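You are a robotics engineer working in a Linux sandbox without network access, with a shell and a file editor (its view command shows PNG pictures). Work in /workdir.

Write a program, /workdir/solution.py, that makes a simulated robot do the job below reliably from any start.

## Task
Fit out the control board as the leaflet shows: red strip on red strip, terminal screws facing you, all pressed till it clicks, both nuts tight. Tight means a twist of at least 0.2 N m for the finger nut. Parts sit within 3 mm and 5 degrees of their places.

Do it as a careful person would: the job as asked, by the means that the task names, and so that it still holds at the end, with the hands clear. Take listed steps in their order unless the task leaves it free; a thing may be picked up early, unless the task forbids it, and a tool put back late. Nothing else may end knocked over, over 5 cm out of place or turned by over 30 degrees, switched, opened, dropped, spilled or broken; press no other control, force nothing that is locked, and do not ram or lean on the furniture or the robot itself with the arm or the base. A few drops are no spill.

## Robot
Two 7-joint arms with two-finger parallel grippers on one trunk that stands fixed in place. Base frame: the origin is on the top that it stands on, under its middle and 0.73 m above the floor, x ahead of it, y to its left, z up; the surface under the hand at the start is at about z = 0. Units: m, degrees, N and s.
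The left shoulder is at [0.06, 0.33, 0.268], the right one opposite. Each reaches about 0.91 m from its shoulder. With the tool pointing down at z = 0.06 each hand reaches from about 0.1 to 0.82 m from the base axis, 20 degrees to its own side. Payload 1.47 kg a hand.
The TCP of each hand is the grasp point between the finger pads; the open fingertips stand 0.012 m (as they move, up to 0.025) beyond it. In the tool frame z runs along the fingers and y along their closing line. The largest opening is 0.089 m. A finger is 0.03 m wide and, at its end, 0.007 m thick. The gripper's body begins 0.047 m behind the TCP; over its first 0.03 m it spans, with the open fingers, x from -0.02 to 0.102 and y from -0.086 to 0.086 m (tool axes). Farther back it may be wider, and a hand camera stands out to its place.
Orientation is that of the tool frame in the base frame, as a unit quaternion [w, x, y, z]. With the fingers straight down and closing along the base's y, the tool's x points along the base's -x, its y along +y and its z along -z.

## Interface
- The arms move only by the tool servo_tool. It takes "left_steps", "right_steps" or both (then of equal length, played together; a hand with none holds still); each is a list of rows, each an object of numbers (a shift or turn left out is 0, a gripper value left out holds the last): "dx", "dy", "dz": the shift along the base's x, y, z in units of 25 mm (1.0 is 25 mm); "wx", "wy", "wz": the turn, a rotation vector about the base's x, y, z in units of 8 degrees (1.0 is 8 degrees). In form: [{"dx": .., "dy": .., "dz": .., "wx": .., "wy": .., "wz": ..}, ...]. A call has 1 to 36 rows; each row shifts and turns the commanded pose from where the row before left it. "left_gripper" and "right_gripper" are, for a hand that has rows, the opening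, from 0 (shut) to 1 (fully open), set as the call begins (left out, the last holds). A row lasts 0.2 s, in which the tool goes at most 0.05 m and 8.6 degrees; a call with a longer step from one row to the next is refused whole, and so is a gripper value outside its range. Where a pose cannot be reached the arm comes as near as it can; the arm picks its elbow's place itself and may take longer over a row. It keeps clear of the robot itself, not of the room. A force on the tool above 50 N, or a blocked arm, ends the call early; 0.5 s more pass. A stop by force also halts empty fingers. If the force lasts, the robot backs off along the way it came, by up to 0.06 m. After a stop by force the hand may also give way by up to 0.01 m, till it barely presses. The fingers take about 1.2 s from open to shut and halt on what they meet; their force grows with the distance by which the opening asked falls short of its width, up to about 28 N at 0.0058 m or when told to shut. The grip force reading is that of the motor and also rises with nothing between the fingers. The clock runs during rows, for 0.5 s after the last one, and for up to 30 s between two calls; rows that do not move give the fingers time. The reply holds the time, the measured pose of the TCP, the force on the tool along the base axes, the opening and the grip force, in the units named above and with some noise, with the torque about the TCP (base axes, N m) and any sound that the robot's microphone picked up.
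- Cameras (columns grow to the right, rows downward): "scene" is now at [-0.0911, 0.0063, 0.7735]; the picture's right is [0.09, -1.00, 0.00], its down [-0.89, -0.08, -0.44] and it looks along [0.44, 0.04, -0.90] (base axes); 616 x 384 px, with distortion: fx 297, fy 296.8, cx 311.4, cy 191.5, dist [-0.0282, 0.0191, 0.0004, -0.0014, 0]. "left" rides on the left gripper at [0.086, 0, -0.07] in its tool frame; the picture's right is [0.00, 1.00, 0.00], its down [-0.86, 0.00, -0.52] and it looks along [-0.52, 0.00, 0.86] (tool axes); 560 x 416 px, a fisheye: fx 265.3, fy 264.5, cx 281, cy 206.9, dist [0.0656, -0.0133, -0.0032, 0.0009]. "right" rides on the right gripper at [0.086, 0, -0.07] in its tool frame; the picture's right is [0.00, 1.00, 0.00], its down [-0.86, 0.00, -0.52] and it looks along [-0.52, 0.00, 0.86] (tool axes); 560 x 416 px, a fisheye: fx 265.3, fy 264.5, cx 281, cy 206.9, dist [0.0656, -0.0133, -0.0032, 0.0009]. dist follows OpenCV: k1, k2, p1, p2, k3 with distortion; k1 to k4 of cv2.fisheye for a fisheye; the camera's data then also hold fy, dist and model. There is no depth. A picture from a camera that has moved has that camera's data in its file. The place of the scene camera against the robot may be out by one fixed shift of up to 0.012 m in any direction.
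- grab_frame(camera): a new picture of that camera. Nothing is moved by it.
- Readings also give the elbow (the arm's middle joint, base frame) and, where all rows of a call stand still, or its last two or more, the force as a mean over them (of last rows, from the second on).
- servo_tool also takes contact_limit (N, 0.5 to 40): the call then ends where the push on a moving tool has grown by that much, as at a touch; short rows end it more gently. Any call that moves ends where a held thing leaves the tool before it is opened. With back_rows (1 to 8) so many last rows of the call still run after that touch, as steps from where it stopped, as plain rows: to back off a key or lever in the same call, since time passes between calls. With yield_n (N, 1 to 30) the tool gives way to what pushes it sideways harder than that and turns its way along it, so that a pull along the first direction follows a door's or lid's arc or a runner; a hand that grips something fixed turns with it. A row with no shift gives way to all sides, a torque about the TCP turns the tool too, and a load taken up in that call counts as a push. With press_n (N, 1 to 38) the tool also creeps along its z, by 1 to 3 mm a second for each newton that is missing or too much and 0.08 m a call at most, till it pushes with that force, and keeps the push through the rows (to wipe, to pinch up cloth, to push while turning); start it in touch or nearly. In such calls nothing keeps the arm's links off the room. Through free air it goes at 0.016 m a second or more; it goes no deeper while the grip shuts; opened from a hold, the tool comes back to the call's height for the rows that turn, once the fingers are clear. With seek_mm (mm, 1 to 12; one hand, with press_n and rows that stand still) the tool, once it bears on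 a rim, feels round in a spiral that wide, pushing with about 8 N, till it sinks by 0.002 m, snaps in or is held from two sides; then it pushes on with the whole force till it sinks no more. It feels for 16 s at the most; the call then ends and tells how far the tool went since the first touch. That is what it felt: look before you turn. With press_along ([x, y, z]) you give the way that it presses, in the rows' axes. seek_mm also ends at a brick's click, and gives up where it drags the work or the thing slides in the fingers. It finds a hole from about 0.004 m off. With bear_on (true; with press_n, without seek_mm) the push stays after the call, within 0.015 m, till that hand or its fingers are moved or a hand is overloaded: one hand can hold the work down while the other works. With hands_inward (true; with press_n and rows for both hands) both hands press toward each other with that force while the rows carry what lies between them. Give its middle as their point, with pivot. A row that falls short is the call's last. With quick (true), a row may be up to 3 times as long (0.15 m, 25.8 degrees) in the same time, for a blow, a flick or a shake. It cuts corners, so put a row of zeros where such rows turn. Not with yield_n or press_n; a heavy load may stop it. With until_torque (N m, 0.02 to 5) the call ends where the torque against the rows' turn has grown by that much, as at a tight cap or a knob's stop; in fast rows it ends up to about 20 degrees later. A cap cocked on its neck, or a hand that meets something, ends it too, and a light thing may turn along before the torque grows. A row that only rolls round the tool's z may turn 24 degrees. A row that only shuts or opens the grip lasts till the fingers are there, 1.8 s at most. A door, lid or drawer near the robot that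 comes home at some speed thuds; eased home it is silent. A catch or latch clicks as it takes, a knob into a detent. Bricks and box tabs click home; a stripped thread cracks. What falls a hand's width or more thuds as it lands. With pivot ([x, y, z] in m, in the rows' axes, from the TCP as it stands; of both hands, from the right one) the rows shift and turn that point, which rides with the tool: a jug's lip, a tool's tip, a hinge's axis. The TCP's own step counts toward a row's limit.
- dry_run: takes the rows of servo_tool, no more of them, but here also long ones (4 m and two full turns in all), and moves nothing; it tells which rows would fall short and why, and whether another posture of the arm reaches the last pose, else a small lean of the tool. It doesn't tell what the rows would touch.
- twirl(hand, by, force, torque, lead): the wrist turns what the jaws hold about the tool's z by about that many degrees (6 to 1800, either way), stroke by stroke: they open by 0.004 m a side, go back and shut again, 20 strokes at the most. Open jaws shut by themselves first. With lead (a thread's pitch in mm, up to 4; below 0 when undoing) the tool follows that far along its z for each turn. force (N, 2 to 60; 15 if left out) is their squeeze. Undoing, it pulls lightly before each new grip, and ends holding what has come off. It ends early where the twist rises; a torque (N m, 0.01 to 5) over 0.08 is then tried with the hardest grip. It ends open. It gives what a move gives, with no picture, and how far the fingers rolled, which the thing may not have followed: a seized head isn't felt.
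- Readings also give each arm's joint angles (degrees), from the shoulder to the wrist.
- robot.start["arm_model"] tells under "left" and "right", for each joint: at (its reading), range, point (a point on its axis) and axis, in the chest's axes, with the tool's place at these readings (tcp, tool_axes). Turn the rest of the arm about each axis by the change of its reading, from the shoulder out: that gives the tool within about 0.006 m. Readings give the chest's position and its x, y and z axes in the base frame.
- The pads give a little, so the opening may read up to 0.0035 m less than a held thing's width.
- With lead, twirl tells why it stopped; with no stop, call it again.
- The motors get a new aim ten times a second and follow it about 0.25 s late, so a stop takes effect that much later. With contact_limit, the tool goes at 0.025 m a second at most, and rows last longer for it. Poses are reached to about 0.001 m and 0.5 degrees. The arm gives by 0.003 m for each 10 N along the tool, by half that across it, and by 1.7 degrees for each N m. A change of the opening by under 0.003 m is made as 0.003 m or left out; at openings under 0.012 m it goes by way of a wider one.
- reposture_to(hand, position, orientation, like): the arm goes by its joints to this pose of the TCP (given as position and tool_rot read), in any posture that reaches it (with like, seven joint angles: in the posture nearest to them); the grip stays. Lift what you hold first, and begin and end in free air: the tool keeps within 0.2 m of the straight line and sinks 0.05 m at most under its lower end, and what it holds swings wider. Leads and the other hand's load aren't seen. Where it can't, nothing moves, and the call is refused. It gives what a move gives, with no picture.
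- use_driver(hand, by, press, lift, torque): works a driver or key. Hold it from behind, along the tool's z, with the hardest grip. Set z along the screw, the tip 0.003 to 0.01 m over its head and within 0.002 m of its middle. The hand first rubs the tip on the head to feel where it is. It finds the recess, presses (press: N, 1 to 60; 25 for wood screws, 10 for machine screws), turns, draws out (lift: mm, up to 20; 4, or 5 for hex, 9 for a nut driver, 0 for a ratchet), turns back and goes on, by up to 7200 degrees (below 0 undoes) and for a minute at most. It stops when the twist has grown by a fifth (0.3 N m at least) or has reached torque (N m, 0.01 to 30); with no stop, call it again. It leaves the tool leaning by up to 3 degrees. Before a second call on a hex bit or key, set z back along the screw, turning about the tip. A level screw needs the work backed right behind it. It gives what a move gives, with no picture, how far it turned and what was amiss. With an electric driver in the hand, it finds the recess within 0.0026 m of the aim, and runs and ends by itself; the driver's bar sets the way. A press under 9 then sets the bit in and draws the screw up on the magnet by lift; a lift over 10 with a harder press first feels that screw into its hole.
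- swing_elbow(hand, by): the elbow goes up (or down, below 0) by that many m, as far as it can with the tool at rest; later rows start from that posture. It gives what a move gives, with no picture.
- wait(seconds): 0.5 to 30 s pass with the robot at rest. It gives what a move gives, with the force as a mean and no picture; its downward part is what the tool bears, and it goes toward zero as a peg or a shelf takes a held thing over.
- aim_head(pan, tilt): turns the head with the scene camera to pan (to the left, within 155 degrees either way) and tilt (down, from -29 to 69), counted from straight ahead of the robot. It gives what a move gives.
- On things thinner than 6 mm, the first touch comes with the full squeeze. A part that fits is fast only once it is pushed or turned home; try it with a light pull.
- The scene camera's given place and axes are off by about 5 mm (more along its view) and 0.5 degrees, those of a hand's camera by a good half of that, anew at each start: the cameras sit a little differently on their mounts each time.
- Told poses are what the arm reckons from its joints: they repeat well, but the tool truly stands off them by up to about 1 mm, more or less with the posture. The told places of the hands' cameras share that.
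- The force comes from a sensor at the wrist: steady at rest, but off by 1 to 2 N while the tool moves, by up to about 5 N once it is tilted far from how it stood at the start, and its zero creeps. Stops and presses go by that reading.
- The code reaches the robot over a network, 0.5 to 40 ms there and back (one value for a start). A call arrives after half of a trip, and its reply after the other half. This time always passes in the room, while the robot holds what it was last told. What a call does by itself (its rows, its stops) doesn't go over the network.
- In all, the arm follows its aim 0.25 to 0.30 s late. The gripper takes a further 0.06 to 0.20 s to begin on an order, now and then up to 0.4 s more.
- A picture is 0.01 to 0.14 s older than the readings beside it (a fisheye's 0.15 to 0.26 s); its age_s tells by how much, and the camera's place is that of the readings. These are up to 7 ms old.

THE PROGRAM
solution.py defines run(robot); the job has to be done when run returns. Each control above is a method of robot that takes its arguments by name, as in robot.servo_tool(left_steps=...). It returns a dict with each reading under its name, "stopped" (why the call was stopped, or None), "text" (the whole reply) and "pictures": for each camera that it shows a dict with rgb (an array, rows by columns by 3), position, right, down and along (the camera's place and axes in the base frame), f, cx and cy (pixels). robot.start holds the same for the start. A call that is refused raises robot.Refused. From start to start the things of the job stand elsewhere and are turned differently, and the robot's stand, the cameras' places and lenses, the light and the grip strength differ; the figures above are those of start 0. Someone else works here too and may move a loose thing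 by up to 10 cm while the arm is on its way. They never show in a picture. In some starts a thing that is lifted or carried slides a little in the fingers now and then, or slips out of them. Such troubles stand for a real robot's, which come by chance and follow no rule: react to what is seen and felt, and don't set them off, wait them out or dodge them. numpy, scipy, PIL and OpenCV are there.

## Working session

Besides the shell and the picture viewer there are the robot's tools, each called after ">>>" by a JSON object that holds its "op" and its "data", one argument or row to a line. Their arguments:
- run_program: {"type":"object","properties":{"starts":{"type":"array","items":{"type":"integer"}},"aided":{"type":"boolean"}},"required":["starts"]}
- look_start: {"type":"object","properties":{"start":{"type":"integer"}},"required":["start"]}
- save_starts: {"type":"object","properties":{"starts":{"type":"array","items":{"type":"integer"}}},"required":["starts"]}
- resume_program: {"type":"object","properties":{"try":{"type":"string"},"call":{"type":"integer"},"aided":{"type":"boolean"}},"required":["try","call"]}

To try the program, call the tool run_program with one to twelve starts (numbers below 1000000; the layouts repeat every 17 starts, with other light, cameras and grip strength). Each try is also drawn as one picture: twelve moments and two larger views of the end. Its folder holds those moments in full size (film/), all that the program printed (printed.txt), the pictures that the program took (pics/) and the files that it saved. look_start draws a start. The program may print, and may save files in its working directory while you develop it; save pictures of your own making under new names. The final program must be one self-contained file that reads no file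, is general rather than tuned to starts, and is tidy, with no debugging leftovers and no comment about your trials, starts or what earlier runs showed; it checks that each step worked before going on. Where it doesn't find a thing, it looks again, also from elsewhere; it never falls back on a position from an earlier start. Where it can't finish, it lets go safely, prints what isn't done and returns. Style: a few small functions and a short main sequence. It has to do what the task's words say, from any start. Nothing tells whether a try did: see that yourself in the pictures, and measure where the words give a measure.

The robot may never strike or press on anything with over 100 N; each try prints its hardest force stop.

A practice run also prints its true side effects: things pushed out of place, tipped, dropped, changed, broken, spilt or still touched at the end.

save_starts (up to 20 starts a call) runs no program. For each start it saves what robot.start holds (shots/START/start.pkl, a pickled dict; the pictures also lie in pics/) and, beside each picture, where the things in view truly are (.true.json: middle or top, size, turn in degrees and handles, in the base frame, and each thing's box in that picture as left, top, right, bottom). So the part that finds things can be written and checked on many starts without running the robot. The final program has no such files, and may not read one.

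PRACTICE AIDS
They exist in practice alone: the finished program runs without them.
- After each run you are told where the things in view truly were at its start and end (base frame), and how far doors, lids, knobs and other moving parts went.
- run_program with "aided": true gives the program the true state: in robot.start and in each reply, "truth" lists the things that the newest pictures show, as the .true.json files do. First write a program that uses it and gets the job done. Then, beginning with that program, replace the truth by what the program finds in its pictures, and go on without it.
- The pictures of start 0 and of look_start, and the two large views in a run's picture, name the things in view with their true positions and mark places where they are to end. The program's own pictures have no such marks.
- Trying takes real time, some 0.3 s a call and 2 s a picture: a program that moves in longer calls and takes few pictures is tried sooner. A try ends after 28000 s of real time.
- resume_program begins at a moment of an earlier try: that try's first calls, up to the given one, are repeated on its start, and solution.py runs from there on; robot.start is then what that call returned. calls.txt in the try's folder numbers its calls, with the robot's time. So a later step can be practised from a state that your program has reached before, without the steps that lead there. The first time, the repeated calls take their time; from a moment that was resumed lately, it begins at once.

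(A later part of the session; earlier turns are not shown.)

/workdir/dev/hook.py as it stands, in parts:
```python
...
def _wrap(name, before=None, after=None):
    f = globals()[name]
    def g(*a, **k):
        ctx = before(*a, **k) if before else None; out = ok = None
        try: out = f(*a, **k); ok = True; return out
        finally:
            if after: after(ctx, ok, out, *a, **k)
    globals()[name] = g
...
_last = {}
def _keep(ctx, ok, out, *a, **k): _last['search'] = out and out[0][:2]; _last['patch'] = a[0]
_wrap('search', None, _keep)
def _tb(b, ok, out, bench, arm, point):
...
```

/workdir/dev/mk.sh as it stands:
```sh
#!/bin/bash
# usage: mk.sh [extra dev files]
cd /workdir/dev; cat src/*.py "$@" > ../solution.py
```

```bash
cd /workdir/dev; cat src/f_find.py src/g_plan.py
```

```text
# ---------------------------------------------------------------- finding the parts

DOUBT = 20                            # readings of a part whose scores differ by less are not told apart
LEAST_SCORE, LEAST_MATCH = 150, 0.52  # what a close picture of a real part gives
ATTITUDES = [turn(Y, tilt) @ turn(Z, spin) for tilt in np.arange(0, 181, 22.5)
             for spin in np.linspace(0, 360, 1 + round(14.5 * math.sin(math.radians(tilt))), endpoint=False)]
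SLOPES = [turn(X, along) @ turn(Y, across) for along in (0, -9, 9, -18, 18) for across in (0, -25, 25, -50, 50)]


def poses_at(bench, kind, point, rests, step):
    """The ways in which a part may lie round a point."""
    ground = np.median(bench.terrain.ground[bench.terrain.cells(point + np.mgrid[-2:3, -2:3, :1].T * 0.005)])
    return [shift(*point[:2], ground) @ kind.resting(rest, yaw) for rest in rests
            for yaw in range(0, 360 // (len(kind.twins) if rest[2, 2] ** 2 > 0.99 else 1), step)]


def glimpses(bench, kind):
    """Points, not yet visited, at which the part's colour stands out, the plainest first."""
    found = []
    for patch in map(overview, bench.views):
        merit = np.maximum(patch.unexplained(bench.fixed) - patch.unlike(kind.colour), 0) * patch.usable
        merit = blur(merit, min(kind.shape.radius, 0.06) / 3.5 / patch.pitch)
        peaks = (merit == cv2.dilate(merit, np.ones((9, 9), np.uint8))) & (merit > 0.08)
        found += zip(merit[peaks], patch.points()[peaks])
    points = []
    for _, point in sorted(found, key=lambda entry: -entry[0]):
        if ((np.abs(point - bench.board[:3, 3])[:2] < WORK_AREA).all() and bench.terrain.may_bear(point)
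                and is_apart(point, points, kind.shape.radius * 0.9) and is_apart(point, bench.visited, 0.016)):
            points.append(point)
    return points


def leads(bench, kind, thorough):
    """Points at which the pictures of the table seem to show a part: those on the board, then the likeliest."""
    found, radius = [], kind.shape.radius
    for point in glimpses(bench, kind)[:25]:
        poses = poses_at(bench, kind, point, kind.rests[:None if thorough else 2], 10 if kind is BRIDGE else 30)
        results = [best(search(patch, kind.shape, poses, bench.fixed, radius * 0.7))
                   for patch in patches_at(bench.views, point, radius * 1.7 + 0.008, 2, Z, radius / 16)]
        if results:
            score, match = np.mean([result[:2] for result in results], 0)
            if score > (10 if thorough else 25) and match > (0.25 if thorough else 0.45):
                middle = Part(kind, results[0].pose).middle
                found.append((match + bench.is_over_board(middle) - bench.setbacks(middle) / 2, middle))
    return [point for _, point in sorted(found, key=lambda entry: -entry[0])]


def close_view(bench, point, radius, along=0 * X):
    """A picture of what lies at a point, from as near as a hand can easily get, and along some line if it can."""
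    options = []
    for arm, distance, side, pitch in itertools.product(bench.arms, (0.06, 0.09, 0.13, 0.2), range(0, 360, 30),
                                                        (0, 20, -20, 40)):
        tool = pointing_down(point, side, pitch) @ shift(-0.035, 0, -max(distance, radius * 1.2))
        joints = arm.posture(tool)
        if joints is not None:
            cost = 30 * distance + abs(pitch) / 40 - 12 * abs(unit((tool @ arm.eye)[:3, 3] - point) @ along)
            options.append((cost + arm.effort(joints) + bench.misgivings(tool) + bench.chance.random() / 2,
                            arm, tool, joints))
    for _, arm, tool, joints in sorted(options, key=lambda option: option[0]):
        sight = np.linspace(point + 0.012 * Z, (tool @ arm.eye)[:3, 3], 30)[3:]
        if arm.can_pass(joints) and arm.room(joints, FULL_OPENING) > 0.005 and bench.terrain.clearance(sight, 2) > 0:
            with contextlib.suppress(Trouble), bench.attempting(tool):
                arm.travel(tool, settle=0)
                arm.glide(tool, opening=FULL_OPENING)
                return arm.look()
    raise Trouble('no hand gets near enough to look')


def guesses_at(bench, view, point, wanted):
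    """The likeliest readings of what lies at a point, each either way round, among the parts whose colour shows."""
    radius, found = max(wanted.shape.radius, 0.018), []
    patch, core = (Patch(view, point, size, Z, radius / 22) for size in (radius * 1.8, radius * 0.9))
    for kind in KINDS:
        if kind is wanted or BRIDGE not in (kind, wanted) and np.mean(core.unlike(kind.colour) < 0.3) > 0.02:
            for rest in kind.rests:
                poses = poses_at(bench, kind, point, [rest], 5 if kind is BRIDGE else 20)
                sightings = list(search(patch, kind.shape, poses, bench.fixed, radius * 0.55))
                first = best(sightings)
                turned = best(other for other in sightings if norm(offset(first.pose, other.pose)[3:]) > 130)
                found += [Part(kind, placed, score) for score, _, placed in (first, turned) if score]
    return sorted(found, key=lambda part: -part.score)[:8]


def leaning_guesses(bench, views, point, kind):
    """The likeliest readings of a part that may lean on something; two pictures give its attitude and its height."""
    radius, guesses = kind.shape.radius, []
    poses = poses_at(bench, kind, point, *((SLOPES, 6) if kind is BRIDGE else (ATTITUDES, 20)))
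    searches = [search(Patch(view, point, radius * 1.9, Z, radius / 20), kind.shape, poses, bench.fixed, radius * 0.9)
                for view in views]
    for sightings in sorted(zip(*searches), key=lambda sightings: -sum(sighting.score for sighting in sightings))[:8]:
        middles = [Part(kind, sighting.pose).middle for sighting in sightings]
        middle = crossing([view.camera[:3, 3] for view in views], middles)
        guesses.append(Part(kind, shift(*middle - middles[0]) @ sightings[0].pose))
    return guesses


def evidence(patch, shape, placed, background):
    """The score, by colours and by edges, and the match that a patch gives a shape at a pose."""
    score, match, _ = best(search(patch, shape, [placed], background))
    with_it, without = (compare(patch, [scene], 0.7)[2] for scene in ([(shape, placed), *background], background))
    return score + 0.5 * (with_it - without) * (patch.pitch / MM) ** 2, match


def identify(bench, views, guesses):
    """Fits each guess to the pictures. Gives the different ones that the latest picture shows, the best first."""
    if not guesses:
        return []
    point, radius = guesses[0].middle, max(guesses[0].kind.shape.radius * 1.1, 0.024)
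    patches = [Patch(view, point, radius, pitch=radius / 90) for view in views]
    leeway = (3, 3, 0.5, 2, 2, 10) if len(views) == 1 else (3, 3, 1.5, 5, 5, 10)
    found = []
    for guess in guesses:
        placed = refine(patches, [guess.item], shift(*guess.middle), leeway, fixed=bench.fixed) @ guess.pose
        scores, matches = zip(*(evidence(patch, guess.kind.shape, placed, bench.fixed) for patch in patches))
        if max(matches) > 0.35 and scores[-1] > 30:
            found.append(Part(guess.kind, placed, sum(scores), max(matches)))
    found.sort(key=lambda part: -part.score)
    return [part for rank, part in enumerate(found) if not any(map(part.lies_like, found[:rank]))]


def study(bench, point, kind, rigour):
    """Looks closely at what lies at a point; from aside too if it may lean, or while two readings of it fit alike."""
    def convincing(guesses):
        shares = [min(guess.score / len(views) / LEAST_SCORE, guess.match / LEAST_MATCH) for guess in guesses]
        return guesses if shares and shares[0] > rigour else []

    views = [close_view(bench, point, kind.shape.radius)]
    lying = identify(bench, views, guesses_at(bench, views[0], point, kind))
    guesses = convincing(lying)
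    if bench.is_over_board(point, kind.shape.radius / 2) or not guesses and rigour < 1:
        aside = unit(np.cross(views[0].camera[:3, 3] - point, Z))
        views.append(close_view(bench, point, kind.shape.radius, aside))
        guesses = convincing(identify(bench, views, leaning_guesses(bench, views, point, kind) + lying[:3]))
    for axis in range(3):
        rivals = [guess for guess in guesses if guess.score > guesses[0].score - DOUBT]
        if len(rivals) > 1 and any(rival.kind is kind for rival in rivals) and abs(rivals[0].pose[2, axis]) < 0.7:
            views.append(close_view(bench, rivals[0].middle, kind.shape.radius, rivals[0].pose[:3, axis]))
            guesses = identify(bench, views, guesses[:4])
    note_part(bench, point, guesses[:1])
    return views, guesses


def find(bench, kind):
    """Looks for a loose part, over the whole table again if need be. Gives close pictures and their readings."""
    for sweep, rigour in enumerate((1, 0.95, 0.85, 0.6)):
        if sweep or not bench.views:
            survey(bench, stray=min(sweep / 2, 1))
            map_loose(bench, bench.views)
        known = [part.middle for part in bench.parts if part.kind is kind and bench.setbacks(part.middle) < 3]
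        tried = []
        for point in itertools.chain(known, (point for thorough in (False, True)[:1 + (sweep > 0)]
                                             for point in leads(bench, kind, thorough)[:4])):
            if is_apart(point, tried, 0.012):
                tried.append(point)
                with contextlib.suppress(Trouble):
                    views, guesses = study(bench, point, kind, rigour)
                    if guesses and guesses[0].kind is kind:
                        return views, guesses
    raise Trouble(f'no loose {kind.name} is to be found')


def note_part(bench, point, parts):
    """Replaces what was known of a point by the parts that lie there now."""
    points = [point, *(part.middle for part in parts)]
    bench.visited += points
    bench.parts = [*parts, *(part for part in bench.parts if is_apart(part.middle, points, 0.012))]


# ---------------------------------------------------------------- choosing how to take hold

SKIM, STANDOFF = 0.8 * MM, 0.04  # the fingertips' height over the ground at a grasp; the length of an approach
PURPOSE_COSTS = {'fit': 0, 'pass': 6, 'move': 12, 'drag': 19}
DRAG = 0.045                     # how far a part is drawn out of a tight place
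HOVER, RELEASE = 0.052, 0.006    # the height of a part over its seat before it is fitted; how far the fingers then open


@dataclass
class Hold:
    """A way to take a part: to fit it at once, to pass it to the other hand, or just to move or drag it."""
    purpose: str
    tool: np.ndarray
    width: float
    opening: float
    cost: float


def swept(tool, width, opening):
    """Points that the fingers' ends pass as they shut."""
    return carry(tool, np.vstack([points[points[:, 2] > -0.02]
                                  for points in map(finger_points, np.round([opening, width], 3))]))


def top_holds(terrain, part):
    if part.pose[2, 2] > 0.99:
        upright = shift(*part.pose[:3, 3]) @ turn(Z, bearing(part.pose[:, 0]))
        for twin, (grip, width), slack in itertools.product(part.kind.twins, part.kind.grips, (0.012, 0.006)):
            tool = upright @ twin @ inv(grip)
            if terrain.clearance(swept(tool, width, width + slack), 2) > 0:
                shallowness = (grip - part.kind.grips[0][0])[2, 3] / MM
                yield Hold('fit', tool, width, width + slack, 3 + 0.006 / slack + shallowness / 2)


def side_holds(terrain, part, skew):
    """Holds as deep as the ground allows, closing at a skew to one of the part's axes, the hand leaning either way."""
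    kind = part.kind
    head = (max(height for _, height in kind.holds) - 1.2) * MM
    twins = kind.twins[:(len(kind.twins) + 1) // 2] if abs(part.pose[2, 2]) > 0.9 else [UPRIGHT]
    for placed, axis in itertools.product([part.pose @ twin for twin in twins], range(3)):
        if abs(placed[2, axis]) > 0.6:
            continue
        points, across = carry(placed, kind.points), bearing(placed[:, axis]) + skew
        span = points @ turn(Z, across)[:3, 0]
        square = skew == 0 and abs(placed[2, axis]) < 0.3
        if square:
            span = kind.points[:, axis]
            faces = [points[np.abs(span - end) < 0.6 * MM] for end in (span.min(), span.max())]
        else:
            faces = [points[np.abs((points - part.middle) @ turn(Z, across)[:3, 1]) < kind.shape.radius / 4]]
        width = np.ptp(span)
        for side, pitch, slack in itertools.product((90, -90), (0, 12, -12, 25, -22, -31, 40, 52), (0.012, 0.006)):
            if width + slack > 0.08:
                continue
            level = pointing_down(part.middle, across + side)
            tool = level @ turn(Y, pitch) @ shift(z=-fingertip(width))
            moves = np.linspace(-1, 1, 65)[:, None] * max(0.024, kind.shape.radius / 3) * level[:3, 0]
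            fingers = swept(tool, width, width + slack)
            lifts = SKIM - terrain.clearance(fingers[fingers[:, 2] < part.middle[2] + 0.04] + moves[:, None], 2)
            moves = (moves[:, None] + (lifts[:, None] + np.arange(12) * MM)[..., None] * Z).reshape(-1, 3)
            area = np.min([pad_area(carry(inv(tool), face), moves @ tool[:3, :3], width) for face in faces], 0)
            edge = carry(inv(placed) @ tool, [(x, 0, fingertip(width) - back) for x in (-0.015, 0.015)
                                              for back in (0, 0.027)])[:, 2].max() + moves @ placed[:3, 2]
            cost = (30 / (area + 0.1) + 0.02 * norm(moves, axis=1) / MM + 0.006 / slack + abs(pitch) / 40
                    + np.tile(np.arange(12), len(lifts)) * 0.1 + 4 * (axis == 2) + abs(skew) / 10)
            leaves_head = (edge < head) & (axis < 2) & square & (kind is not BRIDGE)
            for purpose, costs in (('move', cost), ('pass', np.where(leaves_head, cost, np.inf))):
                pick = costs.argmin()
                if area[pick] > 7 and costs[pick] < np.inf:
                    yield Hold(purpose, shift(*moves[pick]) @ tool, width, width + slack, costs[pick])


def tip_holds(terrain, part):
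    """Poses of the shut hand, upright or leaning, in which its lowest edge is on top of the part."""
    top = np.r_[part.middle[:2], carry(part.pose, part.kind.points)[:, 2].max()]
    for side, pitch, roll in itertools.product(range(0, 360, 20), (0, -20, 20, 40, 55), (0, 20, -20, 38, -38)):
        tool = pointing_down(top, side, pitch) @ turn(X, roll)
        tips = carry(tool, finger_points(0))
        tool = shift(*top - tips[tips[:, 2] < tips[:, 2].min() + MM].mean(0)) @ tool
        if terrain.clearance(carry(tool, finger_points(0)), 2) > 0:
            yield Hold('drag', tool, 0, 0, (abs(pitch) + abs(roll)) / 15)


def pad_area(face, moves, width):
    """How many square millimetres of a face (tool frame) the pad covers after each of some moves of the tool."""
    face = np.unique(np.round(face[:, ::2] / MM), axis=0) * MM
    return ((np.abs(face[:, 0] - moves[:, :1]) < 0.015) & (face[:, 1] - moves[:, 2:] < fingertip(width))).sum(1)


def seatings(arm, kind, grip, width, seat):
    """The turns of the part with which the arm can bring it to its seat, with their cost, the easiest first."""
    options = []
    for twin in kind.twins:
        tool = seat @ twin @ inv(grip)
        strain = max(arm.strain(shift(z=height) @ tool) for height in (0, HOVER))
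        if strain < math.inf:
            options.append((strain + 10 * (arm.terrain.clearance(swept(tool, width, width + RELEASE), 2) < 0), twin))
    return sorted(options, key=lambda option: option[0])


def receiving_grips(taker, kind, given, width, seat):
    """The grips in which a hand can take a part from the other one and then fit it: (cost, grip, width)."""
    found = []
    for number, (grip, own_width) in enumerate(kind.grips):
        places = seatings(taker, kind, grip, own_width, seat)
        if places and not hands_clash(inv(given), round(width + 0.01, 3), inv(grip), round(own_width + 0.01, 3)):
            found.append((places[0][0] + 2 * abs(grip[1, :3] @ given[1, :3]) + number // 2, grip, own_width))
    return sorted(found, key=lambda entry: entry[0])


def leads_on(arm, part, hold, seat):
    """Whether the arm can make a hold and go on from it as intended."""
    grip = inv(hold.tool) @ part.pose
    if arm.strain(hold.tool) + arm.strain(shift(z=STANDOFF) @ hold.tool) == math.inf:
        return False
    if hold.purpose == 'fit':
        return bool(seatings(arm, part.kind, grip, hold.width, seat))
    return hold.purpose != 'pass' or bool(receiving_grips(arm.other, part.kind, grip, hold.width, seat))


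def best_hold(bench, part, seat, makeshifts=True):
    """The arm and the hold with which to take a part, or None; skewed holds and drags where square ones are poor."""
    terrain, least, plan = bench.terrain, math.inf, None
    families = [itertools.chain(top_holds(terrain, part), side_holds(terrain, part, 0))]
    if makeshifts:
        families += [*(side_holds(terrain, part, skew) for skew in (15, -15, 30, -30, 45)), tip_holds(terrain, part)]
    for number, holds in enumerate(families):
        options = []
        for hold in holds:
            points = np.vstack([swept(hold.tool, hold.width, hold.opening), *[carry(hold.tool, PALM_POINTS)] * 20])
            cost = (hold.cost + PURPOSE_COSTS[hold.purpose] + min(terrain.crowding(points) / 30, 10)
                    + bench.misgivings(hold.tool))
            options += [(cost + arm.effort(joints), arm, hold) for arm in bench.arms
                        if (joints := arm.posture(hold.tool)) is not None]
        for cost, arm, hold in sorted(options, key=lambda option: option[0]):
            if cost < least and leads_on(arm, part, hold, seat):
                least, plan = cost, (arm, hold)
        if least < 19 + number * 0.7:
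            break
    return plan
```

```bash
cd /workdir/dev; cat src/h_handle.py src/i_fit.py src/j_main.py
```

```text
# ---------------------------------------------------------------- taking, moving and passing parts

def squeeze(arm, width, leeway=2.5 * MM):
    """Shuts the fingers, and checks that they hold something of this width, or within a leeway under it."""
    arm.set_opening(0)
    if not max(width - leeway, 2 * MM) < arm.opening < width + 2.5 * MM:
        raise Trouble(f'the {arm.side} fingers shut to {arm.opening / MM:.1f} mm, not to {width / MM:.1f} mm')


def aim(bench, kind, seat):
    """Brings a hand over a loose part and looks again until it is sure of it. Gives the arm, the hold and the part."""
    studied, guesses = find(bench, kind)
    views = studied
    for _ in range(4):
        part = guesses[0]
        map_loose(bench, views, [part.item])
        plan = best_hold(bench, part, seat)
        if plan is None:
            note_part(bench, part.middle, [])
            raise Trouble(f'no hand can get hold of the {kind.name}')
        arm, hold = plan
        over, wide = shift(z=STANDOFF) @ hold.tool, min(hold.width + 0.035, FULL_OPENING)
        with bench.attempting(hold.tool):
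            arm.set_opening(wide if arm.room(arm.posture(over), wide) > 0.008 else hold.opening)
            arm.travel(over)
        views = [*studied, arm.look()]
        guesses = identify(bench, views, guesses[:3])
        note_part(bench, part.middle, guesses[:1])
        if not guesses or guesses[0].kind is not kind:
            raise Trouble(f'the {kind.name} is no longer where it was seen')
        seen = guesses[0]
        change = min((offset(part.pose, seen.pose @ twin) for twin in kind.twins), key=norm)
        spin = 0 if kind.twins is ROUND and part.pose[2, 2] ** 2 > 0.9 else (part.pose[:3, :3] @ change[3:])[2]
        if norm(seen.middle - part.middle) < 2 * MM and abs(spin) < 5 and norm(change[3:]) < 16:
            motion = shift(*(seen.middle - part.middle)[:2]) @ about(part.middle, turn(Z, spin))
            hold.tool = motion @ hold.tool
            return arm, hold, Part(kind, motion @ part.pose)
    raise Trouble(f'the pictures of the {kind.name} do not agree')


def take(bench, arm, hold, part):
    """Lowers the fingers round a part, grips it and lifts it, gently at first."""
    with bench.attempting(hold.tool), arm.retreating(shift(z=STANDOFF) @ hold.tool, hold.opening):
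        arm.glide(shift(z=STANDOFF * 0.7) @ hold.tool, opening=hold.opening)
        if arm.feel_to(hold.tool) > 2 * MM:
            raise Trouble(f'the fingers met something on their way to the {part.kind.name}')
        squeeze(arm, hold.width, hold.width / 2 if hold.purpose == 'move' else 2.5 * MM)
        grip = inv(pose(hold.tool[:3, :3], arm.tool[:3, 3])) @ part.pose
        if arm.move(shift(z=0.009) @ arm.aim, 0.003, contact_limit=8 + np.clip(arm.reading('ft_force')[2], 0, 25)):
            note_part(bench, part.middle, [part] if arm.opening < 2 * MM else [])
            raise Trouble(f'the {part.kind.name} does not come up')
        arm.load, arm.lying = (part.kind, shift(y=-carry(grip, part.kind.shape.middle)[1]) @ grip), part.pose
        arm.glide(shift(z=STANDOFF - 0.004) @ arm.aim, settle=0, step=0.012)
        arm.check_load()
    note_part(bench, part.middle, [])


def free_spots(bench, radius):
    """Points of the bare table with room round them, the handiest first."""
    terrain = bench.terrain
    points = np.mgrid[0.16:0.46:0.015, -0.48:0.48:0.015, :1].T.reshape(-1, 3)
    spare = terrain.room()[terrain.cells(points)] - radius
    cost = -np.minimum(spare, 0.035) * 12 + np.abs(points[:, 0] - 0.28) + np.abs(points[:, 1]) * 0.3
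    return points[spare > 0.005][np.argsort(cost[spare > 0.005])]


def resting_places(bench, arm):
    """The places on the bare table at which the arm can put its part down as it lay before, the handiest first."""
    kind, grip = arm.load
    lying, terrain, options = kind.resting(arm.lying), bench.terrain, []
    for rank, spot in enumerate(free_spots(bench, kind.shape.radius * (0.4 if kind is BRIDGE else 1))[:240:4]):
        for yaw in range(0, 360, 20):
            part = Part(kind, shift(*spot) @ turn(Z, yaw) @ lying)
            joints = arm.posture(part.pose @ inv(grip))
            if joints is not None:
                options.append((rank / 15 + 3 * norm(spot - arm.tool[:3, 3]) + arm.effort(joints) + bench.chance.random() / 2, part))
    for _, part in sorted(options, key=lambda option: option[0]):
        tool = part.pose @ inv(grip)
        points = np.vstack([carry(part.pose, kind.points), swept(tool, arm.opening, arm.opening + 0.012)])
        if not (terrain.heights[terrain.cells(points)].any() or terrain.crowding(points)
                or arm.strain(tool) + arm.strain(shift(z=STANDOFF + 0.005) @ tool) == math.inf):
            yield part


def set_down(bench, arm, seat):
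    """Puts the held part on the bare table, if it can at a place from which it can be taken and fitted."""
    def is_handy(part):
        plan = seat is not None and best_hold(bench, part, seat, makeshifts=False)
        return plan and plan[1].purpose != 'move'

    grip, places = arm.load[1], list(itertools.islice(resting_places(bench, arm), 12))
    for part in itertools.chain(filter(is_handy, places), places):
        tool = part.pose @ inv(grip)
        try:
            arm.travel(shift(z=STANDOFF + 0.005) @ tool, settle=0)
        except Trouble:
            arm.check_load()
            continue
        arm.feel_to(shift(z=3 * MM) @ tool, 3)
        arm.feel_to(shift(z=-MM) @ tool, 3, MM)
        bench.terrain.loose |= bench.terrain.layer([part.item]) > 0
        note_part(bench, part.middle, [part])
        return let_go(arm)
    raise Trouble(f'there is no room to put the {arm.load[0].name} down')


def drag(bench, arm, hold, part):
    """Draws a part out of a tight place, under the tips of the shut fingers."""
    terrain, points, room = bench.terrain, carry(part.pose, part.kind.points[::5]), bench.terrain.room()

    def hindrance(way):
        track = (points + np.linspace(0.2, 1, 5)[:, None, None] * way).reshape(-1, 3)
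        return (100 * np.mean(terrain.heights[terrain.cells(track)] > points[:, 2].min() + MM)
                + 10 * terrain.crowding(track) / len(track) - 20 * room[terrain.cells(part.middle + way)]
                + 20 * norm((part.middle + way - (0.28, 0, 0)) * (1, 0.5, 0)) + bench.chance.random() / 2
                + max(arm.strain(shift(*way + height * Z) @ hold.tool) for height in (0, STANDOFF)) / 10)

    way = min((turn(Z, angle)[:3, 0] * DRAG for angle in range(0, 360, 15)), key=hindrance)
    bench.misses.append(hold.tool)
    arm.set_opening(0)
    arm.feel_to(shift(z=-4 * MM) @ hold.tool, 2)
    arm.servo([dict(zip(('dx', 'dy'), way / 0.025 / 12))] * 12, press_n=4, press_along=[0, 0, -1])
    arm.aim = arm.tool
    arm.glide(shift(z=STANDOFF + 0.005) @ arm.aim, settle=0, step=0.012)
    note_part(bench, part.middle, [Part(part.kind, shift(*way / 2) @ part.pose)])


def let_go(arm, by=0.01):
    arm.load = None
    arm.set_opening(arm.opening + by)
    arm.glide(shift(z=STANDOFF + 0.005) @ arm.tool, settle=0, step=0.012)


def meeting(bench, arm, relations):
    """A pose for a hand, low over the bare table, at which the other one can take up one of some lists of poses
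    (in the first hand's frame). The lists come with a cost; gives the pose and the number of the list."""
    other, options = arm.other, []
    for _ in range(3000):
        x, y, z, side, pitch, roll = bench.chance.uniform((0.14, -0.25, 0.08, 0, -100, -40), (0.45, 0.25, 0.2, 360, 100, 40))
        tool = pointing_down((x, y, z), side, pitch) @ turn(X, roll)
        if tool[1, 2] * arm.sign < -0.2 or (joints := arm.posture(tool)) is None:
            continue
        own = arm.effort(joints) + 2 * bench.is_over_board(tool[:3, 3], 0.04) + 30 * z
        for number, (cost, poses) in enumerate(relations):
            if (tool @ poses[0])[2, 2] < 0.2 and (facing := other.posture(tool @ poses[0])) is not None:
                options.append((cost + own + other.effort(facing), number, tool, joints))
    for _, number, tool, joints in sorted(options, key=lambda option: option[0]):
        postures = [other.posture(tool @ step) for step in relations[number][1]]
        if (all(facing is not None and other.can_pass(facing) for facing in postures)
                and arm.gap_to(joints, postures[0]) > 0.005 and all(
                    arm.posture(tool @ shift(z=-back)) is not None and arm.can_pass(arm.posture(tool @ shift(z=-back)))
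                    for back in (0, 0.05))):
            return tool, number
    raise Trouble('the hands find no place to meet')


def gauge(holder, views, leeway):
    """Corrects the held part's pose in the fingers, in which it may have slid or turned, from pictures."""
    part, hands = holder.held, [arm.fingers for arm in (holder, holder.other)]
    patches = [Patch(view, part.middle, part.kind.shape.radius * 1.6, past_fingers=False) for view in views]
    motion = refine(patches, [part.item], pose(holder.tool[:3, :3], part.middle), leeway, (3.2, 2.1, 1.2, 0.7), hands)
    holder.load = part.kind, inv(holder.tool) @ motion @ part.pose


def hand_over(bench, giver, seat):
    """Passes the held part to the other hand, which takes it by its head. Gives that arm."""
    taker, (kind, given) = giver.other, giver.load
    grips = receiving_grips(taker, kind, given, giver.opening, seat)
    tool, number = meeting(bench, giver, [(cost, [given @ inv(grip) @ shift(z=-back) for back in (0.06, 0)])
                                          for cost, grip, _ in grips])
    _, grip, width = grips[number]
    giver.travel(tool)
    with giver.keeping_still():
        taker.travel(giver.held.pose @ inv(grip) @ shift(z=-0.06), settle=0)
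    taker.glide(giver.held.pose @ inv(grip) @ shift(z=-0.03), settle=3, opening=width + 0.035)
    giver.check_load()
    gauge(giver, [giver.look(), taker.look()], (3, 1, 3, 1, 8, 1))
    goals = (giver.held.pose @ inv(grip) @ shift(z=-back * MM) for back in np.arange(0, 3, 0.5))
    goal = next((goal for goal in goals if not hands_clash(giver.tool, round(giver.opening, 3), goal, round(width, 3))), None)
    if goal is None:
        raise Trouble(f'too little of the {kind.name} stands out of the fingers')
    with taker.retreating(goal @ shift(z=-0.06), width + 0.01):
        taker.glide(goal @ shift(z=-0.018), opening=width + 0.01)
        if taker.feel_to(goal) > 2 * MM:
            raise Trouble(f'the fingers met something on their way to the {kind.name}')
        squeeze(taker, width)
    taker.load, taker.lying, giver.load = (kind, inv(goal) @ giver.held.pose), UPRIGHT, None
    giver.set_opening(giver.opening + 0.012)
    giver.glide(giver.tool @ shift(z=-0.05), settle=3, step=0.012, opening=FULL_OPENING)
    taker.check_load()
    gauge(taker, [giver.look(), taker.look()], (2, 0, 2, 0, 1, 0))
    return taker


def fetch(bench, kind, seat):
    """Gets a part into a hand in a grip in which it can be fitted. Gives that arm."""
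    for _ in range(4):
        arm, hold, part = aim(bench, kind, seat)
        if hold.purpose == 'drag':
            drag(bench, arm, hold, part)
            continue
        take(bench, arm, hold, part)
        if hold.purpose != 'move':
            return arm if hold.purpose == 'fit' else hand_over(bench, arm, seat)
        set_down(bench, arm, seat)
    raise Trouble(f'the {kind.name} cannot be laid so that it can be fitted')


# ---------------------------------------------------------------- fitting the parts

PECKS = sorted(itertools.product(np.arange(-2, 3) * 0.7 * MM, np.arange(-2, 3) * MM), key=norm)[:13]
NUT_TORQUE, LEAST_TORQUE = 0.3, 0.225  # N m: the twist that is asked for, and the least that will do
THREAD_PITCH, NUT_TRAVEL = 1.0, 2070    # mm; degrees from the start of the thread down to the bridge


def track_board(bench, arm, point):
    """Corrects the board's pose from a picture of the place round a point. Tells how far the point was out."""
    view, before = arm.look(), bench.board
    wide, close = Patch(view, point, 0.1, Z, 0.0012), Patch(view, point, 0.07)
    for patch in (wide, close):
        patch.usable &= ~grow(patch.render([arm.held.item] if arm.load else [])[0] > 0, 3)
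    whole = Shape([solid.moved(placed) for shape, placed in bench.fitted for solid in shape.solids])
    _, match, placed = best(search(wide, whole, [before], slide=0.02))
    if match > 0.4:
        pivot = pose(before[:3, :3], point)
        bench.board = refine([close], [(whole, placed)], pivot, (3, 3, 0, 0, 0, 2)) @ placed
    else:
        for hand in (arm, arm.other):
            hand.park()
        bench.board = spot_board(bench)
    bench.redraw()
    return norm(carry(bench.board @ inv(before), point) - point) if match > 0.4 else math.inf


def line_up(bench, arm, socket):
    """Brings the held part over its socket. Gives the socket, turned as the part will sit in it."""
    kind, grip = arm.load
    for _ in range(4):
        options = seatings(arm, kind, grip, arm.opening, bench.board @ socket)
        if not options:
            raise Trouble(f'the {arm.side} hand cannot bring the {kind.name} to its place')
        turned = socket @ options[0][1]
        arm.travel(shift(z=HOVER) @ bench.board @ turned @ inv(grip), settle=3)
        arm.check_load()
        if track_board(bench, arm, carry(bench.board, socket[:3, 3])) < 5 * MM:
            return turned
    raise Trouble('the board is not where it was seen')


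def level(arm, seat):
    """How many millimetres the held part stands over its seat."""
    return (arm.held.pose - seat)[2, 3] / MM


def enter(arm, seat, rim, lead):
    """Dabs the part onto the rim of its socket at one point after another, till it sinks in by more than its lead."""
    goal = seat @ inv(arm.load[1])
    if arm.feel_to(shift(z=(rim + 4) * MM) @ goal, step=0.005) > 2 * MM:
        raise Trouble(f'something is in the way of the {arm.load[0].name}')
    arm.link.clicked = False
    for peck in PECKS[:7] + PECKS:
        arm.glide(shift(*peck, (rim + 2) * MM) @ goal, settle=1, step=0.012)
        under = shift(*peck, (rim - 4) * MM) @ goal
        if arm.move(under, 0.0015, 3) and not arm.link.clicked:
            break
        arm.aim = under
        if arm.link.clicked or level(arm, seat) < rim - lead:
            return
        rim = max(rim, level(arm, seat))
        arm.glide(shift(*peck, (rim + 2) * MM) @ goal, settle=0, step=0.003)
    raise Trouble(f'the {arm.load[0].name} does not go into its place')


def press_home(arm, seat):
    """Presses ever harder, easing off once in between, till the part clicks or slides off its socket."""
    for force in (10, 20, 28, 1, 22, 34):
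        arm.press(force)
        if arm.link.clicked or norm((arm.held.pose - seat)[:2, 3]) > 3.5 * MM:
            break
    arm.press(1)
    if not arm.link.clicked:
        raise Trouble(f'the {arm.load[0].name} does not click home')


def slide_home(arm, seat):
    """Lowers the part along the studs till it rests."""
    arm.feel_to(shift(z=(2 - level(arm, seat)) * MM) @ arm.aim)
    arm.press(5)
    arm.press(1, 3)
    if abs(level(arm, seat)) > 3:
        raise Trouble(f'the {arm.load[0].name} does not come to rest at its place')


def is_tight(stopped):
    """Whether the reason for which the twirling has ended tells of enough twist."""
    slipped = re.search(r'about (\d*\.\d+) N m', stopped)
    return 'torque asked' in stopped or bool(slipped) and float(slipped[1]) > LEAST_TORQUE


def screw_home(arm, seat):
    """Starts the nut on its thread and turns it, in a deep grip, till it is down and tight; takes it off if it jams."""
    arm.press(4)
    arm.servo([{'wz': -2}] * 6 + [{}], press_n=4)
    arm.press(1, 4)
    deep, width = NUT.grips[0]
    start, rolled, stops = arm.tool[:3, 3] - (arm.load[1] - deep)[2, 3] * Z, 0, []
    arm.load = NUT, deep
    while rolled < 2 * NUT_TRAVEL and len(stops) < 3:
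        arm.set_opening(width + 0.008)
        arm.move(pose(arm.aim[:3, :3], start - min(rolled, NUT_TRAVEL) / 360 * THREAD_PITCH * MM * Z), 0.004, 2)
        reply = arm.twirl(by=720, force=15 + 10 * len(stops), torque=NUT_TORQUE, lead=THREAD_PITCH)
        rolled += abs(reply['fingers rolled'])
        arm.check_load()
        if reply['stopped']:
            if rolled > 0.75 * NUT_TRAVEL and is_tight(reply['stopped']):
                return
            stops.append(reply['stopped'])
    for _ in range(3):
        arm.twirl(by=-1080, force=25, lead=-THREAD_PITCH)
        if arm.reading('grip_force') > 8:
            break
    else:
        arm.load = None
    raise Trouble(f'the nut does not go down and come tight: {stops}')


@dataclass
class Step:
    kind: Kind
    place: tuple  # of the part's foot in the board's frame (mm)
    rim: float    # how far over that place the part meets the rim of its socket (mm)
    lead: float   # how much lower it must get, under a light push, to be in (mm)
    finish: object

    @property
    def socket(self):
        return shift(*np.array(self.place) * MM)


LEAFLET = (
    [Step(kind, (*place, 12.3), 6.5, 2.6, press_home)
     for kind, place in zip([BLUE_DRIVER] * 4 + [GOLD_DRIVER] * 2, DRIVER_SOCKETS)]
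    + [Step(RADIO, (*RADIO_SOCKET, 12.3), 6.3, 0.6, press_home)]
    + [Step(kind, (*place, 12.4), 5.9, 0.6, press_home) for kind, place in zip(FUSES, FUSE_SOCKETS)]
    + [Step(TERMINAL, (*place, 10.5), 7.2, 1.6, press_home) for place in TERMINAL_SOCKETS]
    + [Step(PILLAR, (*place, RAIL_TOP), STUD_TOP - RAIL_TOP, 2, slide_home) for place in STUDS]
    + [Step(BRIDGE, (STUDS[0][0], 0, 40.4), STUD_TOP - 40.4, 1.6, slide_home)]
    + [Step(NUT, (*place, 44.2), STUD_TOP - 44.2, 0.8, screw_home) for place in STUDS])


def fit_part(bench, step):
    arm = fetch(bench, step.kind, bench.board @ step.socket)
    socket = line_up(bench, arm, step.socket)
    seat = bench.board @ socket
    with arm.retreating(arm.aim, arm.opening + RELEASE):
        enter(arm, seat, step.rim, step.lead)
        step.finish(arm, seat)
    bench.fitted.append((step.kind.shape, socket))
    bench.redraw()
    with contextlib.suppress(Trouble):
        let_go(arm, RELEASE)


# ---------------------------------------------------------------- the job

ATTEMPTS = 14


def empty_hands(bench, seat):
    """Puts down what the hands hold after a step has gone wrong; a lost part calls for new pictures of the table."""
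    bench.link.call('wait', seconds=1)
    for arm in bench.arms:
        arm.aim = arm.tool
        if arm.room(arm.joints, arm.opening) < 0.005:
            arm.break_free()
        if arm.load and arm.opening < 2 * MM:
            arm.load, bench.views = None, []
        if arm.load:
            set_down(bench, arm, seat)


def persist(bench, task, step=None):
    """Does a task, from the beginning again whenever something goes wrong."""
    name = step.kind.name if step else 'survey of the table'
    for attempt in range(ATTEMPTS):
        try:
            if attempt:
                empty_hands(bench, step and bench.board @ step.socket)
            if attempt % 4 == 3:
                bench.views = []
                withdraw(bench)
            return task()
        except Exception as trouble:
            print(f'{name}: {trouble}')
    raise Trouble(f'{ATTEMPTS} attempts at the {name} have failed')


def withdraw(bench):
    """Parks both hands clear of the work."""
    for arm in bench.arms * 2:
        try:
            arm.park()
        except Trouble:
            arm.break_free()


def run(robot):
    bench, steps = Bench(robot), list(LEAFLET)
    try:
        persist(bench, lambda: prepare(bench))
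        while steps:
            persist(bench, lambda: fit_part(bench, steps[0]), steps[0])
            steps.pop(0)
    except Trouble as trouble:
        print(f'Stopped: {trouble}. Not fitted: {", ".join(step.kind.name for step in steps)}.')
        with contextlib.suppress(Trouble):
            empty_hands(bench, None)
    withdraw(bench)
```

```bash
cd /workdir/dev; python3 - <<'E'
s=open('hook.py').read()
s=s.replace("""def _keep(ctx, ok, out, *a, **k): _last['search'] = out and out[0][:2]; _last['patch'] = a[0]
_wrap('search', None, _keep)""","""def _keep(ctx, ok, out, *a, **k): _last['search'] = out and out[:2]
_wrap('best', None, _keep)""")
open('hook.py','w').write(s)
E
grep -n "_last" *.py | head; ./mk.sh hook.py x9.py; python3 -c "import ast;ast.parse(open('/workdir/solution.py').read())"
```

```text
hook.py:112:_last = {}
hook.py:113:def _keep(ctx, ok, out, *a, **k): _last['search'] = out and out[:2]
hook.py:117:    at = pose(b[:3, :3], point); print('   track', rec.n, offset(at, bench.board @ inv(b) @ at)[[0, 1, 5]].round(1), 'match', round(_last['search'][1], 2), flush=True)
```

>>> {"op": "run_program", "data": {
  "starts": [19,21],
  "aided": true
}}

```text
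start 19: the program ran to its end; ended at 3211 s after 1600 calls; force stops 1, the hardest at 50 N; side effects: none; picture: runs/024_start19/film.png
truly, at the start (base frame, m): bridge pillar middle [0.186, 0.311, 0.013], turned 124.0 degrees; bridge pillar middle [0.215, -0.042, 0.013], turned -108.0 degrees; fan bridge middle [0.373, 0.216, 0.007], turned -2.0 degrees; blue motor driver middle [0.29, -0.137, 0.007], turned -38.0 degrees; blue motor driver middle [0.421, -0.019, 0.007], turned -168.0 degrees; blue motor driver middle [0.241, -0.358, 0.007], turned 176.0 degrees; blue motor driver middle [0.11, 0.032, 0.007], turned 3.0 degrees; gold motor driver middle [0.426, -0.323, 0.007], turned 139.0 degrees; gold motor driver middle [0.175, -0.177, 0.007], turned 156.0 degrees; radio module middle [0.44, 0.29, 0.007], turned -88.0 degrees; ten amp fuse middle [0.19, -0.228, 0.002], turned -167.0 degrees; fifteen amp fuse middle [0.266, -0.247, 0.002], turned -51.0 degrees; twenty amp fuse middle [0.469, 0.041, 0.002], turned -28.0 degrees; terminal block middle [0.34, 0.138, 0.006], turned -7.0 degrees; terminal block middle [0.153, -0.248, 0.006], turned -31.0 degrees; terminal block middle [0.228, 0.048, 0.006], turned 2.0 degrees
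truly, at the end (base frame, m): bridge pillar middle [0.374, -0.076, 0.027], turned 23.0 degrees; fan bridge middle [0.374, 0.021, 0.047], turned 90.0 degrees; radio module middle [0.334, -0.022, 0.019], turned -90.0 degrees; ten amp fuse middle [0.304, 0.092, 0.021], turned -90.0 degrees; fifteen amp fuse middle [0.304, 0.066, 0.021], turned 90.0 degrees; twenty amp fuse middle [0.304, 0.04, 0.021], turned 90.0 degrees; terminal block middle [0.3, -0.05, 0.021], turned -90.0 degrees; terminal block middle [0.3, -0.022, 0.021], turned -90.0 degrees; terminal block middle [0.3, 0.006, 0.021], turned -90.0 degrees; finger nut middle [0.374, 0.116, 0.05], turned -1.0 degrees; finger nut middle [0.374, -0.076, 0.05], turned -160.0 degrees; sun gear middle [0.332, -0.524, 0.018], turned -90.0 degrees; planet gear middle [0.252, -0.524, 0.006], turned -90.0 degrees; motor lead plug middle [0.187, 0.627, 0.005], turned -90.0 degrees; gear drive base middle [0.325, -0.69, 0.02], turned -90.0 degrees; planet gear middle [0.252, -0.442, 0.006], turned -83.0 degrees
9 troubles; finger nut: the finger nut has left the left hand calls 1600 real 4960 cpu 951 MB 546

start 21: the program ran to its end; ended at 5075 s after 2507 calls; force stops 0; side effects: none; picture: runs/024_start21/film.png
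truly, at the start (base frame, m): bridge pillar middle [0.407, 0.268, 0.013], turned 68.0 degrees; bridge pillar middle [0.437, 0.206, 0.013], turned -58.0 degrees; fan bridge middle [0.309, 0.327, 0.007], turned -4.0 degrees; blue motor driver middle [0.121, 0.109, 0.007], turned -128.0 degrees; blue motor driver middle [0.461, -0.175, 0.007], turned -89.0 degrees; blue motor driver middle [0.168, -0.195, 0.007], turned -88.0 degrees; blue motor driver middle [0.147, 0.043, 0.007], turned 103.0 degrees; gold motor driver middle [0.451, 0.143, 0.007], turned 172.0 degrees; gold motor driver middle [0.242, -0.013, 0.007], turned -51.0 degrees; radio module middle [0.173, 0.19, 0.007], turned -7.0 degrees; ten amp fuse middle [0.376, -0.057, 0.006], turned 73.0 degrees; fifteen amp fuse middle [0.185, -0.154, 0.002], turned -145.0 degrees; twenty amp fuse middle [0.075, 0.048, 0.002], turned -67.0 degrees; terminal block middle [0.206, 0.125, 0.006], turned -90.0 degrees; terminal block middle [0.449, 0.086, 0.006], turned 81.0 degrees; terminal block middle [0.41, -0.244, 0.006], turned 5.0 degrees
truly, at the end (base frame, m): bridge pillar middle [0.374, 0.024, 0.027], turned 35.0 degrees; bridge pillar middle [0.375, 0.216, 0.027], turned -33.0 degrees; fan bridge middle [0.335, 0.126, 0.027], turned -95.0 degrees; blue motor driver middle [0.374, 0.19, 0.024], turned -90.0 degrees; blue motor driver middle [0.374, 0.162, 0.024], turned -90.0 degrees; blue motor driver middle [0.374, 0.106, 0.024], turned -91.0 degrees; blue motor driver middle [0.374, 0.134, 0.024], turned -90.0 degrees; gold motor driver middle [0.374, 0.078, 0.024], turned -90.0 degrees; gold motor driver middle [0.374, 0.05, 0.024], turned -91.0 degrees; ten amp fuse middle [0.304, 0.192, 0.021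], turned -90.0 degrees; fifteen amp fuse middle [0.304, 0.166, 0.021], turned 90.0 degrees; twenty amp fuse middle [0.304, 0.14, 0.021], turned -91.0 degrees; terminal block middle [0.3, 0.078, 0.021], turned -90.0 degrees; terminal block middle [0.3, 0.106, 0.021], turned -90.0 degrees; terminal block middle [0.3, 0.05, 0.021], turned -91.0 degrees; finger nut middle [0.374, 0.024, 0.05], turned 64.0 degrees
29 troubles; GAVE UP 7 attempts at the finger nut have failed calls 2507 real 7382 cpu 1321 MB 436
```

```bash
cd /workdir; ls runs | tail -5; grep -v "^   \(study\|gauge\|track\|enter\|finish\)" runs/024_start19/detail.txt | cut -c1-200 | tail -70
```

```text
023_start28
023_start34
023_start37
024_start19
024_start21
[s0] call 71 t=125 real=191 cpu=30
   take 80 blue driver [111.  31.   7.] left move pitch 40
   take 101 blue driver [220. 134.   7.] right pass pitch 0
[s1] call 151 t=262 real=397 cpu=52
   take 159 blue driver [422. -19.   7.] left pass pitch 0
   DROP 170 blue driver [ 390. -181.  100.]
blue driver: TEST drop
   take 216 blue driver [ 291. -138.    8.] left pass pitch 0
[s2] call 299 t=508 real=797 cpu=85
   take 309 blue driver [ 240. -358.    8.] right pass pitch -22
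[s3] call 343 t=585 real=923 cpu=101
   take 387 blue driver [ 483. -305.   11.] right pass pitch 0
[s4] call 453 t=754 real=1153 cpu=135
   take 461 gold driver [ 425. -324.    8.] right pass pitch 0
   DROP 481 gold driver [366. -97.  90.]
gold driver: TEST drop
   take 528 gold driver [ 175. -178.    8.] right pass pitch -22
[s5] call 610 t=997 real=1479 cpu=171
   take 621 gold driver [ 350. -108.   11.] left pass pitch 0
   DROP 645 gold driver [362. -99.  73.]
gold driver: TEST drop
   take 689 gold driver [ 319. -165.    8.] left pass pitch 0
[s6] call 723 t=1194 real=1794 cpu=211
   take 730 radio module [441. 291.   7.] left fit pitch 0
   DROP 738 radio module [358.  63.  94.]
radio module: TEST drop
   take 790 radio module [325. 158.   7.] right pass pitch 0
[s7] call 822 t=1366 real=2098 cpu=241
   take 832 10 A fuse [ 190. -229.    2.] right move pitch -31
   DROP 840 10 A fuse [ 247. -181.   52.]
10 A fuse: the 10 A fuse has left the right hand
   take 882 10 A fuse [ 126. -218.    3.] right move pitch -31
   take 901 10 A fuse [ 282. -152.    3.] left pass pitch 0
[s8] call 940 t=1566 real=2414 cpu=267
   take 952 15 A fuse [ 266. -247.    2.] left pass pitch 0
[s9] call 989 t=1648 real=2545 cpu=276
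   take 998 20 A fuse [468.  41.   2.] right move pitch -12
   take 1019 20 A fuse [ 279. -150.    3.] left pass pitch 0
[s10] call 1051 t=1760 real=2724 cpu=297
   take 1061 terminal block [228.  48.   8.] right pass pitch -22
[s11] call 1095 t=1840 real=2873 cpu=317
   take 1103 terminal block [ 153. -249.    6.] right pass pitch -22
[s12] call 1155 t=1917 real=3015 cpu=328
terminal block: the left hand fell short: stopped in row 2 (left hand): the force on the tool passed its limit at 50 N (the readings are from after the stop); the commanded pose is now the measured on
   take 1173 terminal block [340. 139.   6.] left pass pitch 0
[s13] call 1209 t=2020 real=3178 cpu=346
   take 1216 pillar [215. -42.  13.] right fit pitch 0
[s14] call 1232 t=2064 real=3254 cpu=359
   take 1242 pillar [188. 311.  13.] left move pitch -31
   take 1262 pillar [279. 315.  13.] right fit pitch 0
[s15] call 1278 t=2154 real=3388 cpu=381
   take 1286 fan bridge [374. 216.   7.] right fit pitch 0
   DROP 1292 fan bridge [383.  74.  94.]
fan bridge: TEST drop
   take 1338 fan bridge [428.  60.  12.] right move pitch 0
fan bridge: the right fingers shut to 0.0 mm, not to 44.8 mm
   drag 1354 fan bridge [429.  61.   8.] right
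   drag 1372 fan bridge [441.  18.   7.] left
   drag 1429 fan bridge [456.  61.   7.] left
   take 1446 fan bridge [455.  20.   7.] right fit pitch 0
[s16] call 1462 t=2665 real=4412 cpu=907
   take 1469 finger nut [384. 331.   7.] left fit pitch 0
[s17] call 1496 t=2877 real=4609 cpu=917
   take 1507 finger nut [ 85. 214.   7.] left move pitch -31
   DROP 1513 finger nut [242. 183.  57.]
finger nut: the finger nut has left the left hand
   take 1555 finger nut [250. 241.   7.] right pass pitch 0
[END] calls 1600 real 4960 cpu 951
```

```bash
cd /workdir; grep -v "^   \(gauge\|track\|enter\|finish\)" runs/024_start21/detail.txt | cut -c1-200 | sed -n '1,400p' | grep -v "^   study" | tail -100
```

```text
[s0] call 72 t=124 real=186 cpu=25
   take 82 blue driver [120. 110.   7.] right pass pitch 0
[s1] call 121 t=207 real=314 cpu=42
   take 137 blue driver [ 461. -175.    7.] right pass pitch 25
   DROP 160 blue driver [362. 155.  76.]
blue driver: TEST drop
   take 212 blue driver [312. 128.  22.] right move pitch 0
   take 232 blue driver [280. -71.   8.] left pass pitch 0
[s2] call 291 t=509 real=809 cpu=113
   take 305 blue driver [146.  43.   8.] left pass pitch -12
[s3] call 342 t=600 real=954 cpu=132
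   take 349 blue driver [ 167. -195.    8.] right pass pitch -22
[s4] call 382 t=670 real=1051 cpu=147
   take 391 gold driver [451. 143.   7.] right move pitch 0
   take 411 gold driver [ 279. -149.    8.] left pass pitch 0
[s5] call 457 t=808 real=1249 cpu=173
   take 474 gold driver [242. -12.   8.] left pass pitch 0
[s6] call 508 t=908 real=1378 cpu=201
   take 517 radio module [172. 190.   7.] left move pitch -22
   DROP 523 radio module [258.  18.  70.]
radio module: the radio module has left the left hand
   take 565 radio module [245.  65.   7.] left pass pitch -12
radio module: the right hand fell short: stopped in row 5 (right hand): the held thing left the tool; the commanded pose is now the measured one
   take 680 radio module [355. 154.  21.] right pass pitch -22
[s7] call 711 t=1329 real=2092 cpu=347
   drag 725 10 A fuse [376. -57.   7.] right
   take 735 10 A fuse [343. -67.   6.] right pass pitch 0
10 A fuse: the right fingers shut to 0.0 mm, not to 19.0 mm
   take 751 10 A fuse [337. -66.   2.] left move pitch 0
   take 770 10 A fuse [280. -46.   2.] right pass pitch 0
[s8] call 800 t=1509 real=2370 cpu=386
   take 809 15 A fuse [ 185. -154.    2.] left pass pitch 0
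15 A fuse: reposture_to was refused: it found no way there; nothing moved
   take 834 15 A fuse [280. -46.   3.] left pass pitch 0
[s9] call 867 t=1622 real=2543 cpu=409
   drag 879 20 A fuse [75. 48.  2.] left
   take 927 20 A fuse [116.  60.   2.] right move pitch -12
20 A fuse: the 20 A fuse has left the right hand
   take 979 20 A fuse [230.  -9.   2.] right pass pitch 0
   DROP 1001 20 A fuse [307. 145.  74.]
20 A fuse: TEST drop
   take 1052 20 A fuse [304. 169.  33.] right move pitch -12
20 A fuse: the right fingers shut to 0.0 mm, not to 11.6 mm
   take 1214 20 A fuse [290. 181.  21.] right pass pitch 25
[s10] call 1247 t=2332 real=3700 cpu=569
   take 1256 terminal block [ 410. -244.    6.] left pass pitch 0
   DROP 1277 terminal block [211. 109.  77.]
terminal block: TEST drop
   take 1325 terminal block [449.  86.   6.] right pass pitch 0
[s11] call 1355 t=2513 real=3974 cpu=596
   take 1364 terminal block [204. 129.   7.] left pass pitch -22
   DROP 1393 terminal block [307.  76.  73.]
terminal block: TEST drop
   take 1451 terminal block [315. 127.  18.] left move pitch 40
terminal block: the left fingers shut to 0.0 mm, not to 21.5 mm
   take 1481 terminal block [318. 130.  18.] right move pitch -12
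   take 1504 terminal block [280. -44.   8.] right pass pitch 0
[s12] call 1538 t=2936 real=4511 cpu=747
   take 1556 terminal block [240.  90.   8.] right pass pitch 0
terminal block: the right fingers shut to 0.0 mm, not to 12.5 mm
   take 1574 terminal block [240.  90.   8.] left pass pitch 0
terminal block: the left fingers shut to 0.0 mm, not to 12.5 mm
   take 1588 terminal block [240.  89.   8.] left move pitch -22
   take 1607 terminal block [280. -45.   9.] left pass pitch 0
[s13] call 1639 t=3172 real=4795 cpu=835
   take 1645 pillar [436. 206.  13.] right fit pitch 0
[s14] call 1661 t=3216 real=4846 cpu=848
   take 1667 pillar [407. 267.  13.] right fit pitch 0
[s15] call 1683 t=3261 real=4901 cpu=862
   take 1690 fan bridge [309. 327.   7.] left fit pitch 0
   DROP 1701 fan bridge [365. 130.  99.]
fan bridge: TEST drop
fan bridge: the right hand fell short: out of reach
fan bridge: no hand can get hold of the fan bridge
fan bridge: no hand can get hold of the fan bridge
fan bridge: no loose fan bridge is to be found
fan bridge: no hand can get hold of the fan bridge
fan bridge: no hand can get hold of the fan bridge
GAVE UP 7 attempts at the fan bridge have failed
[s16] call 2285 t=4273 real=6140 cpu=991
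   take 2294 finger nut [340.  97.  37.] right move pitch -12
finger nut: the fingers met something on their way to the finger nut
   take 2313 finger nut [346.  95.  37.] left move pitch -12
finger nut: the fingers met something on their way to the finger nut
   take 2328 finger nut [343. 100.  27.] left move pitch -12
finger nut: the fingers met something on their way to the finger nut
   take 2384 finger nut [336. 132.  37.] right move pitch 0
finger nut: the right fingers shut to 0.0 mm, not to 25.7 mm
   take 2409 finger nut [338. 128.  36.] right move pitch 0
finger nut: the right fingers shut to 0.0 mm, not to 28.7 mm
   take 2428 finger nut [338. 170.  20.] left move pitch -12
finger nut: the fingers met something on their way to the finger nut
   take 2449 finger nut [332. 170.  19.] right fit pitch 0
finger nut: the fingers met something on their way to the finger nut
GAVE UP 7 attempts at the finger nut have failed
[s17] call 2454 t=4816 real=7035 cpu=1293
   take 2464 finger nut [117. 181.   7.] left move pitch -22
   take 2481 finger nut [265. -60.   7.] left fit pitch 0
[END] calls 2507 real 7382 cpu 1321
```

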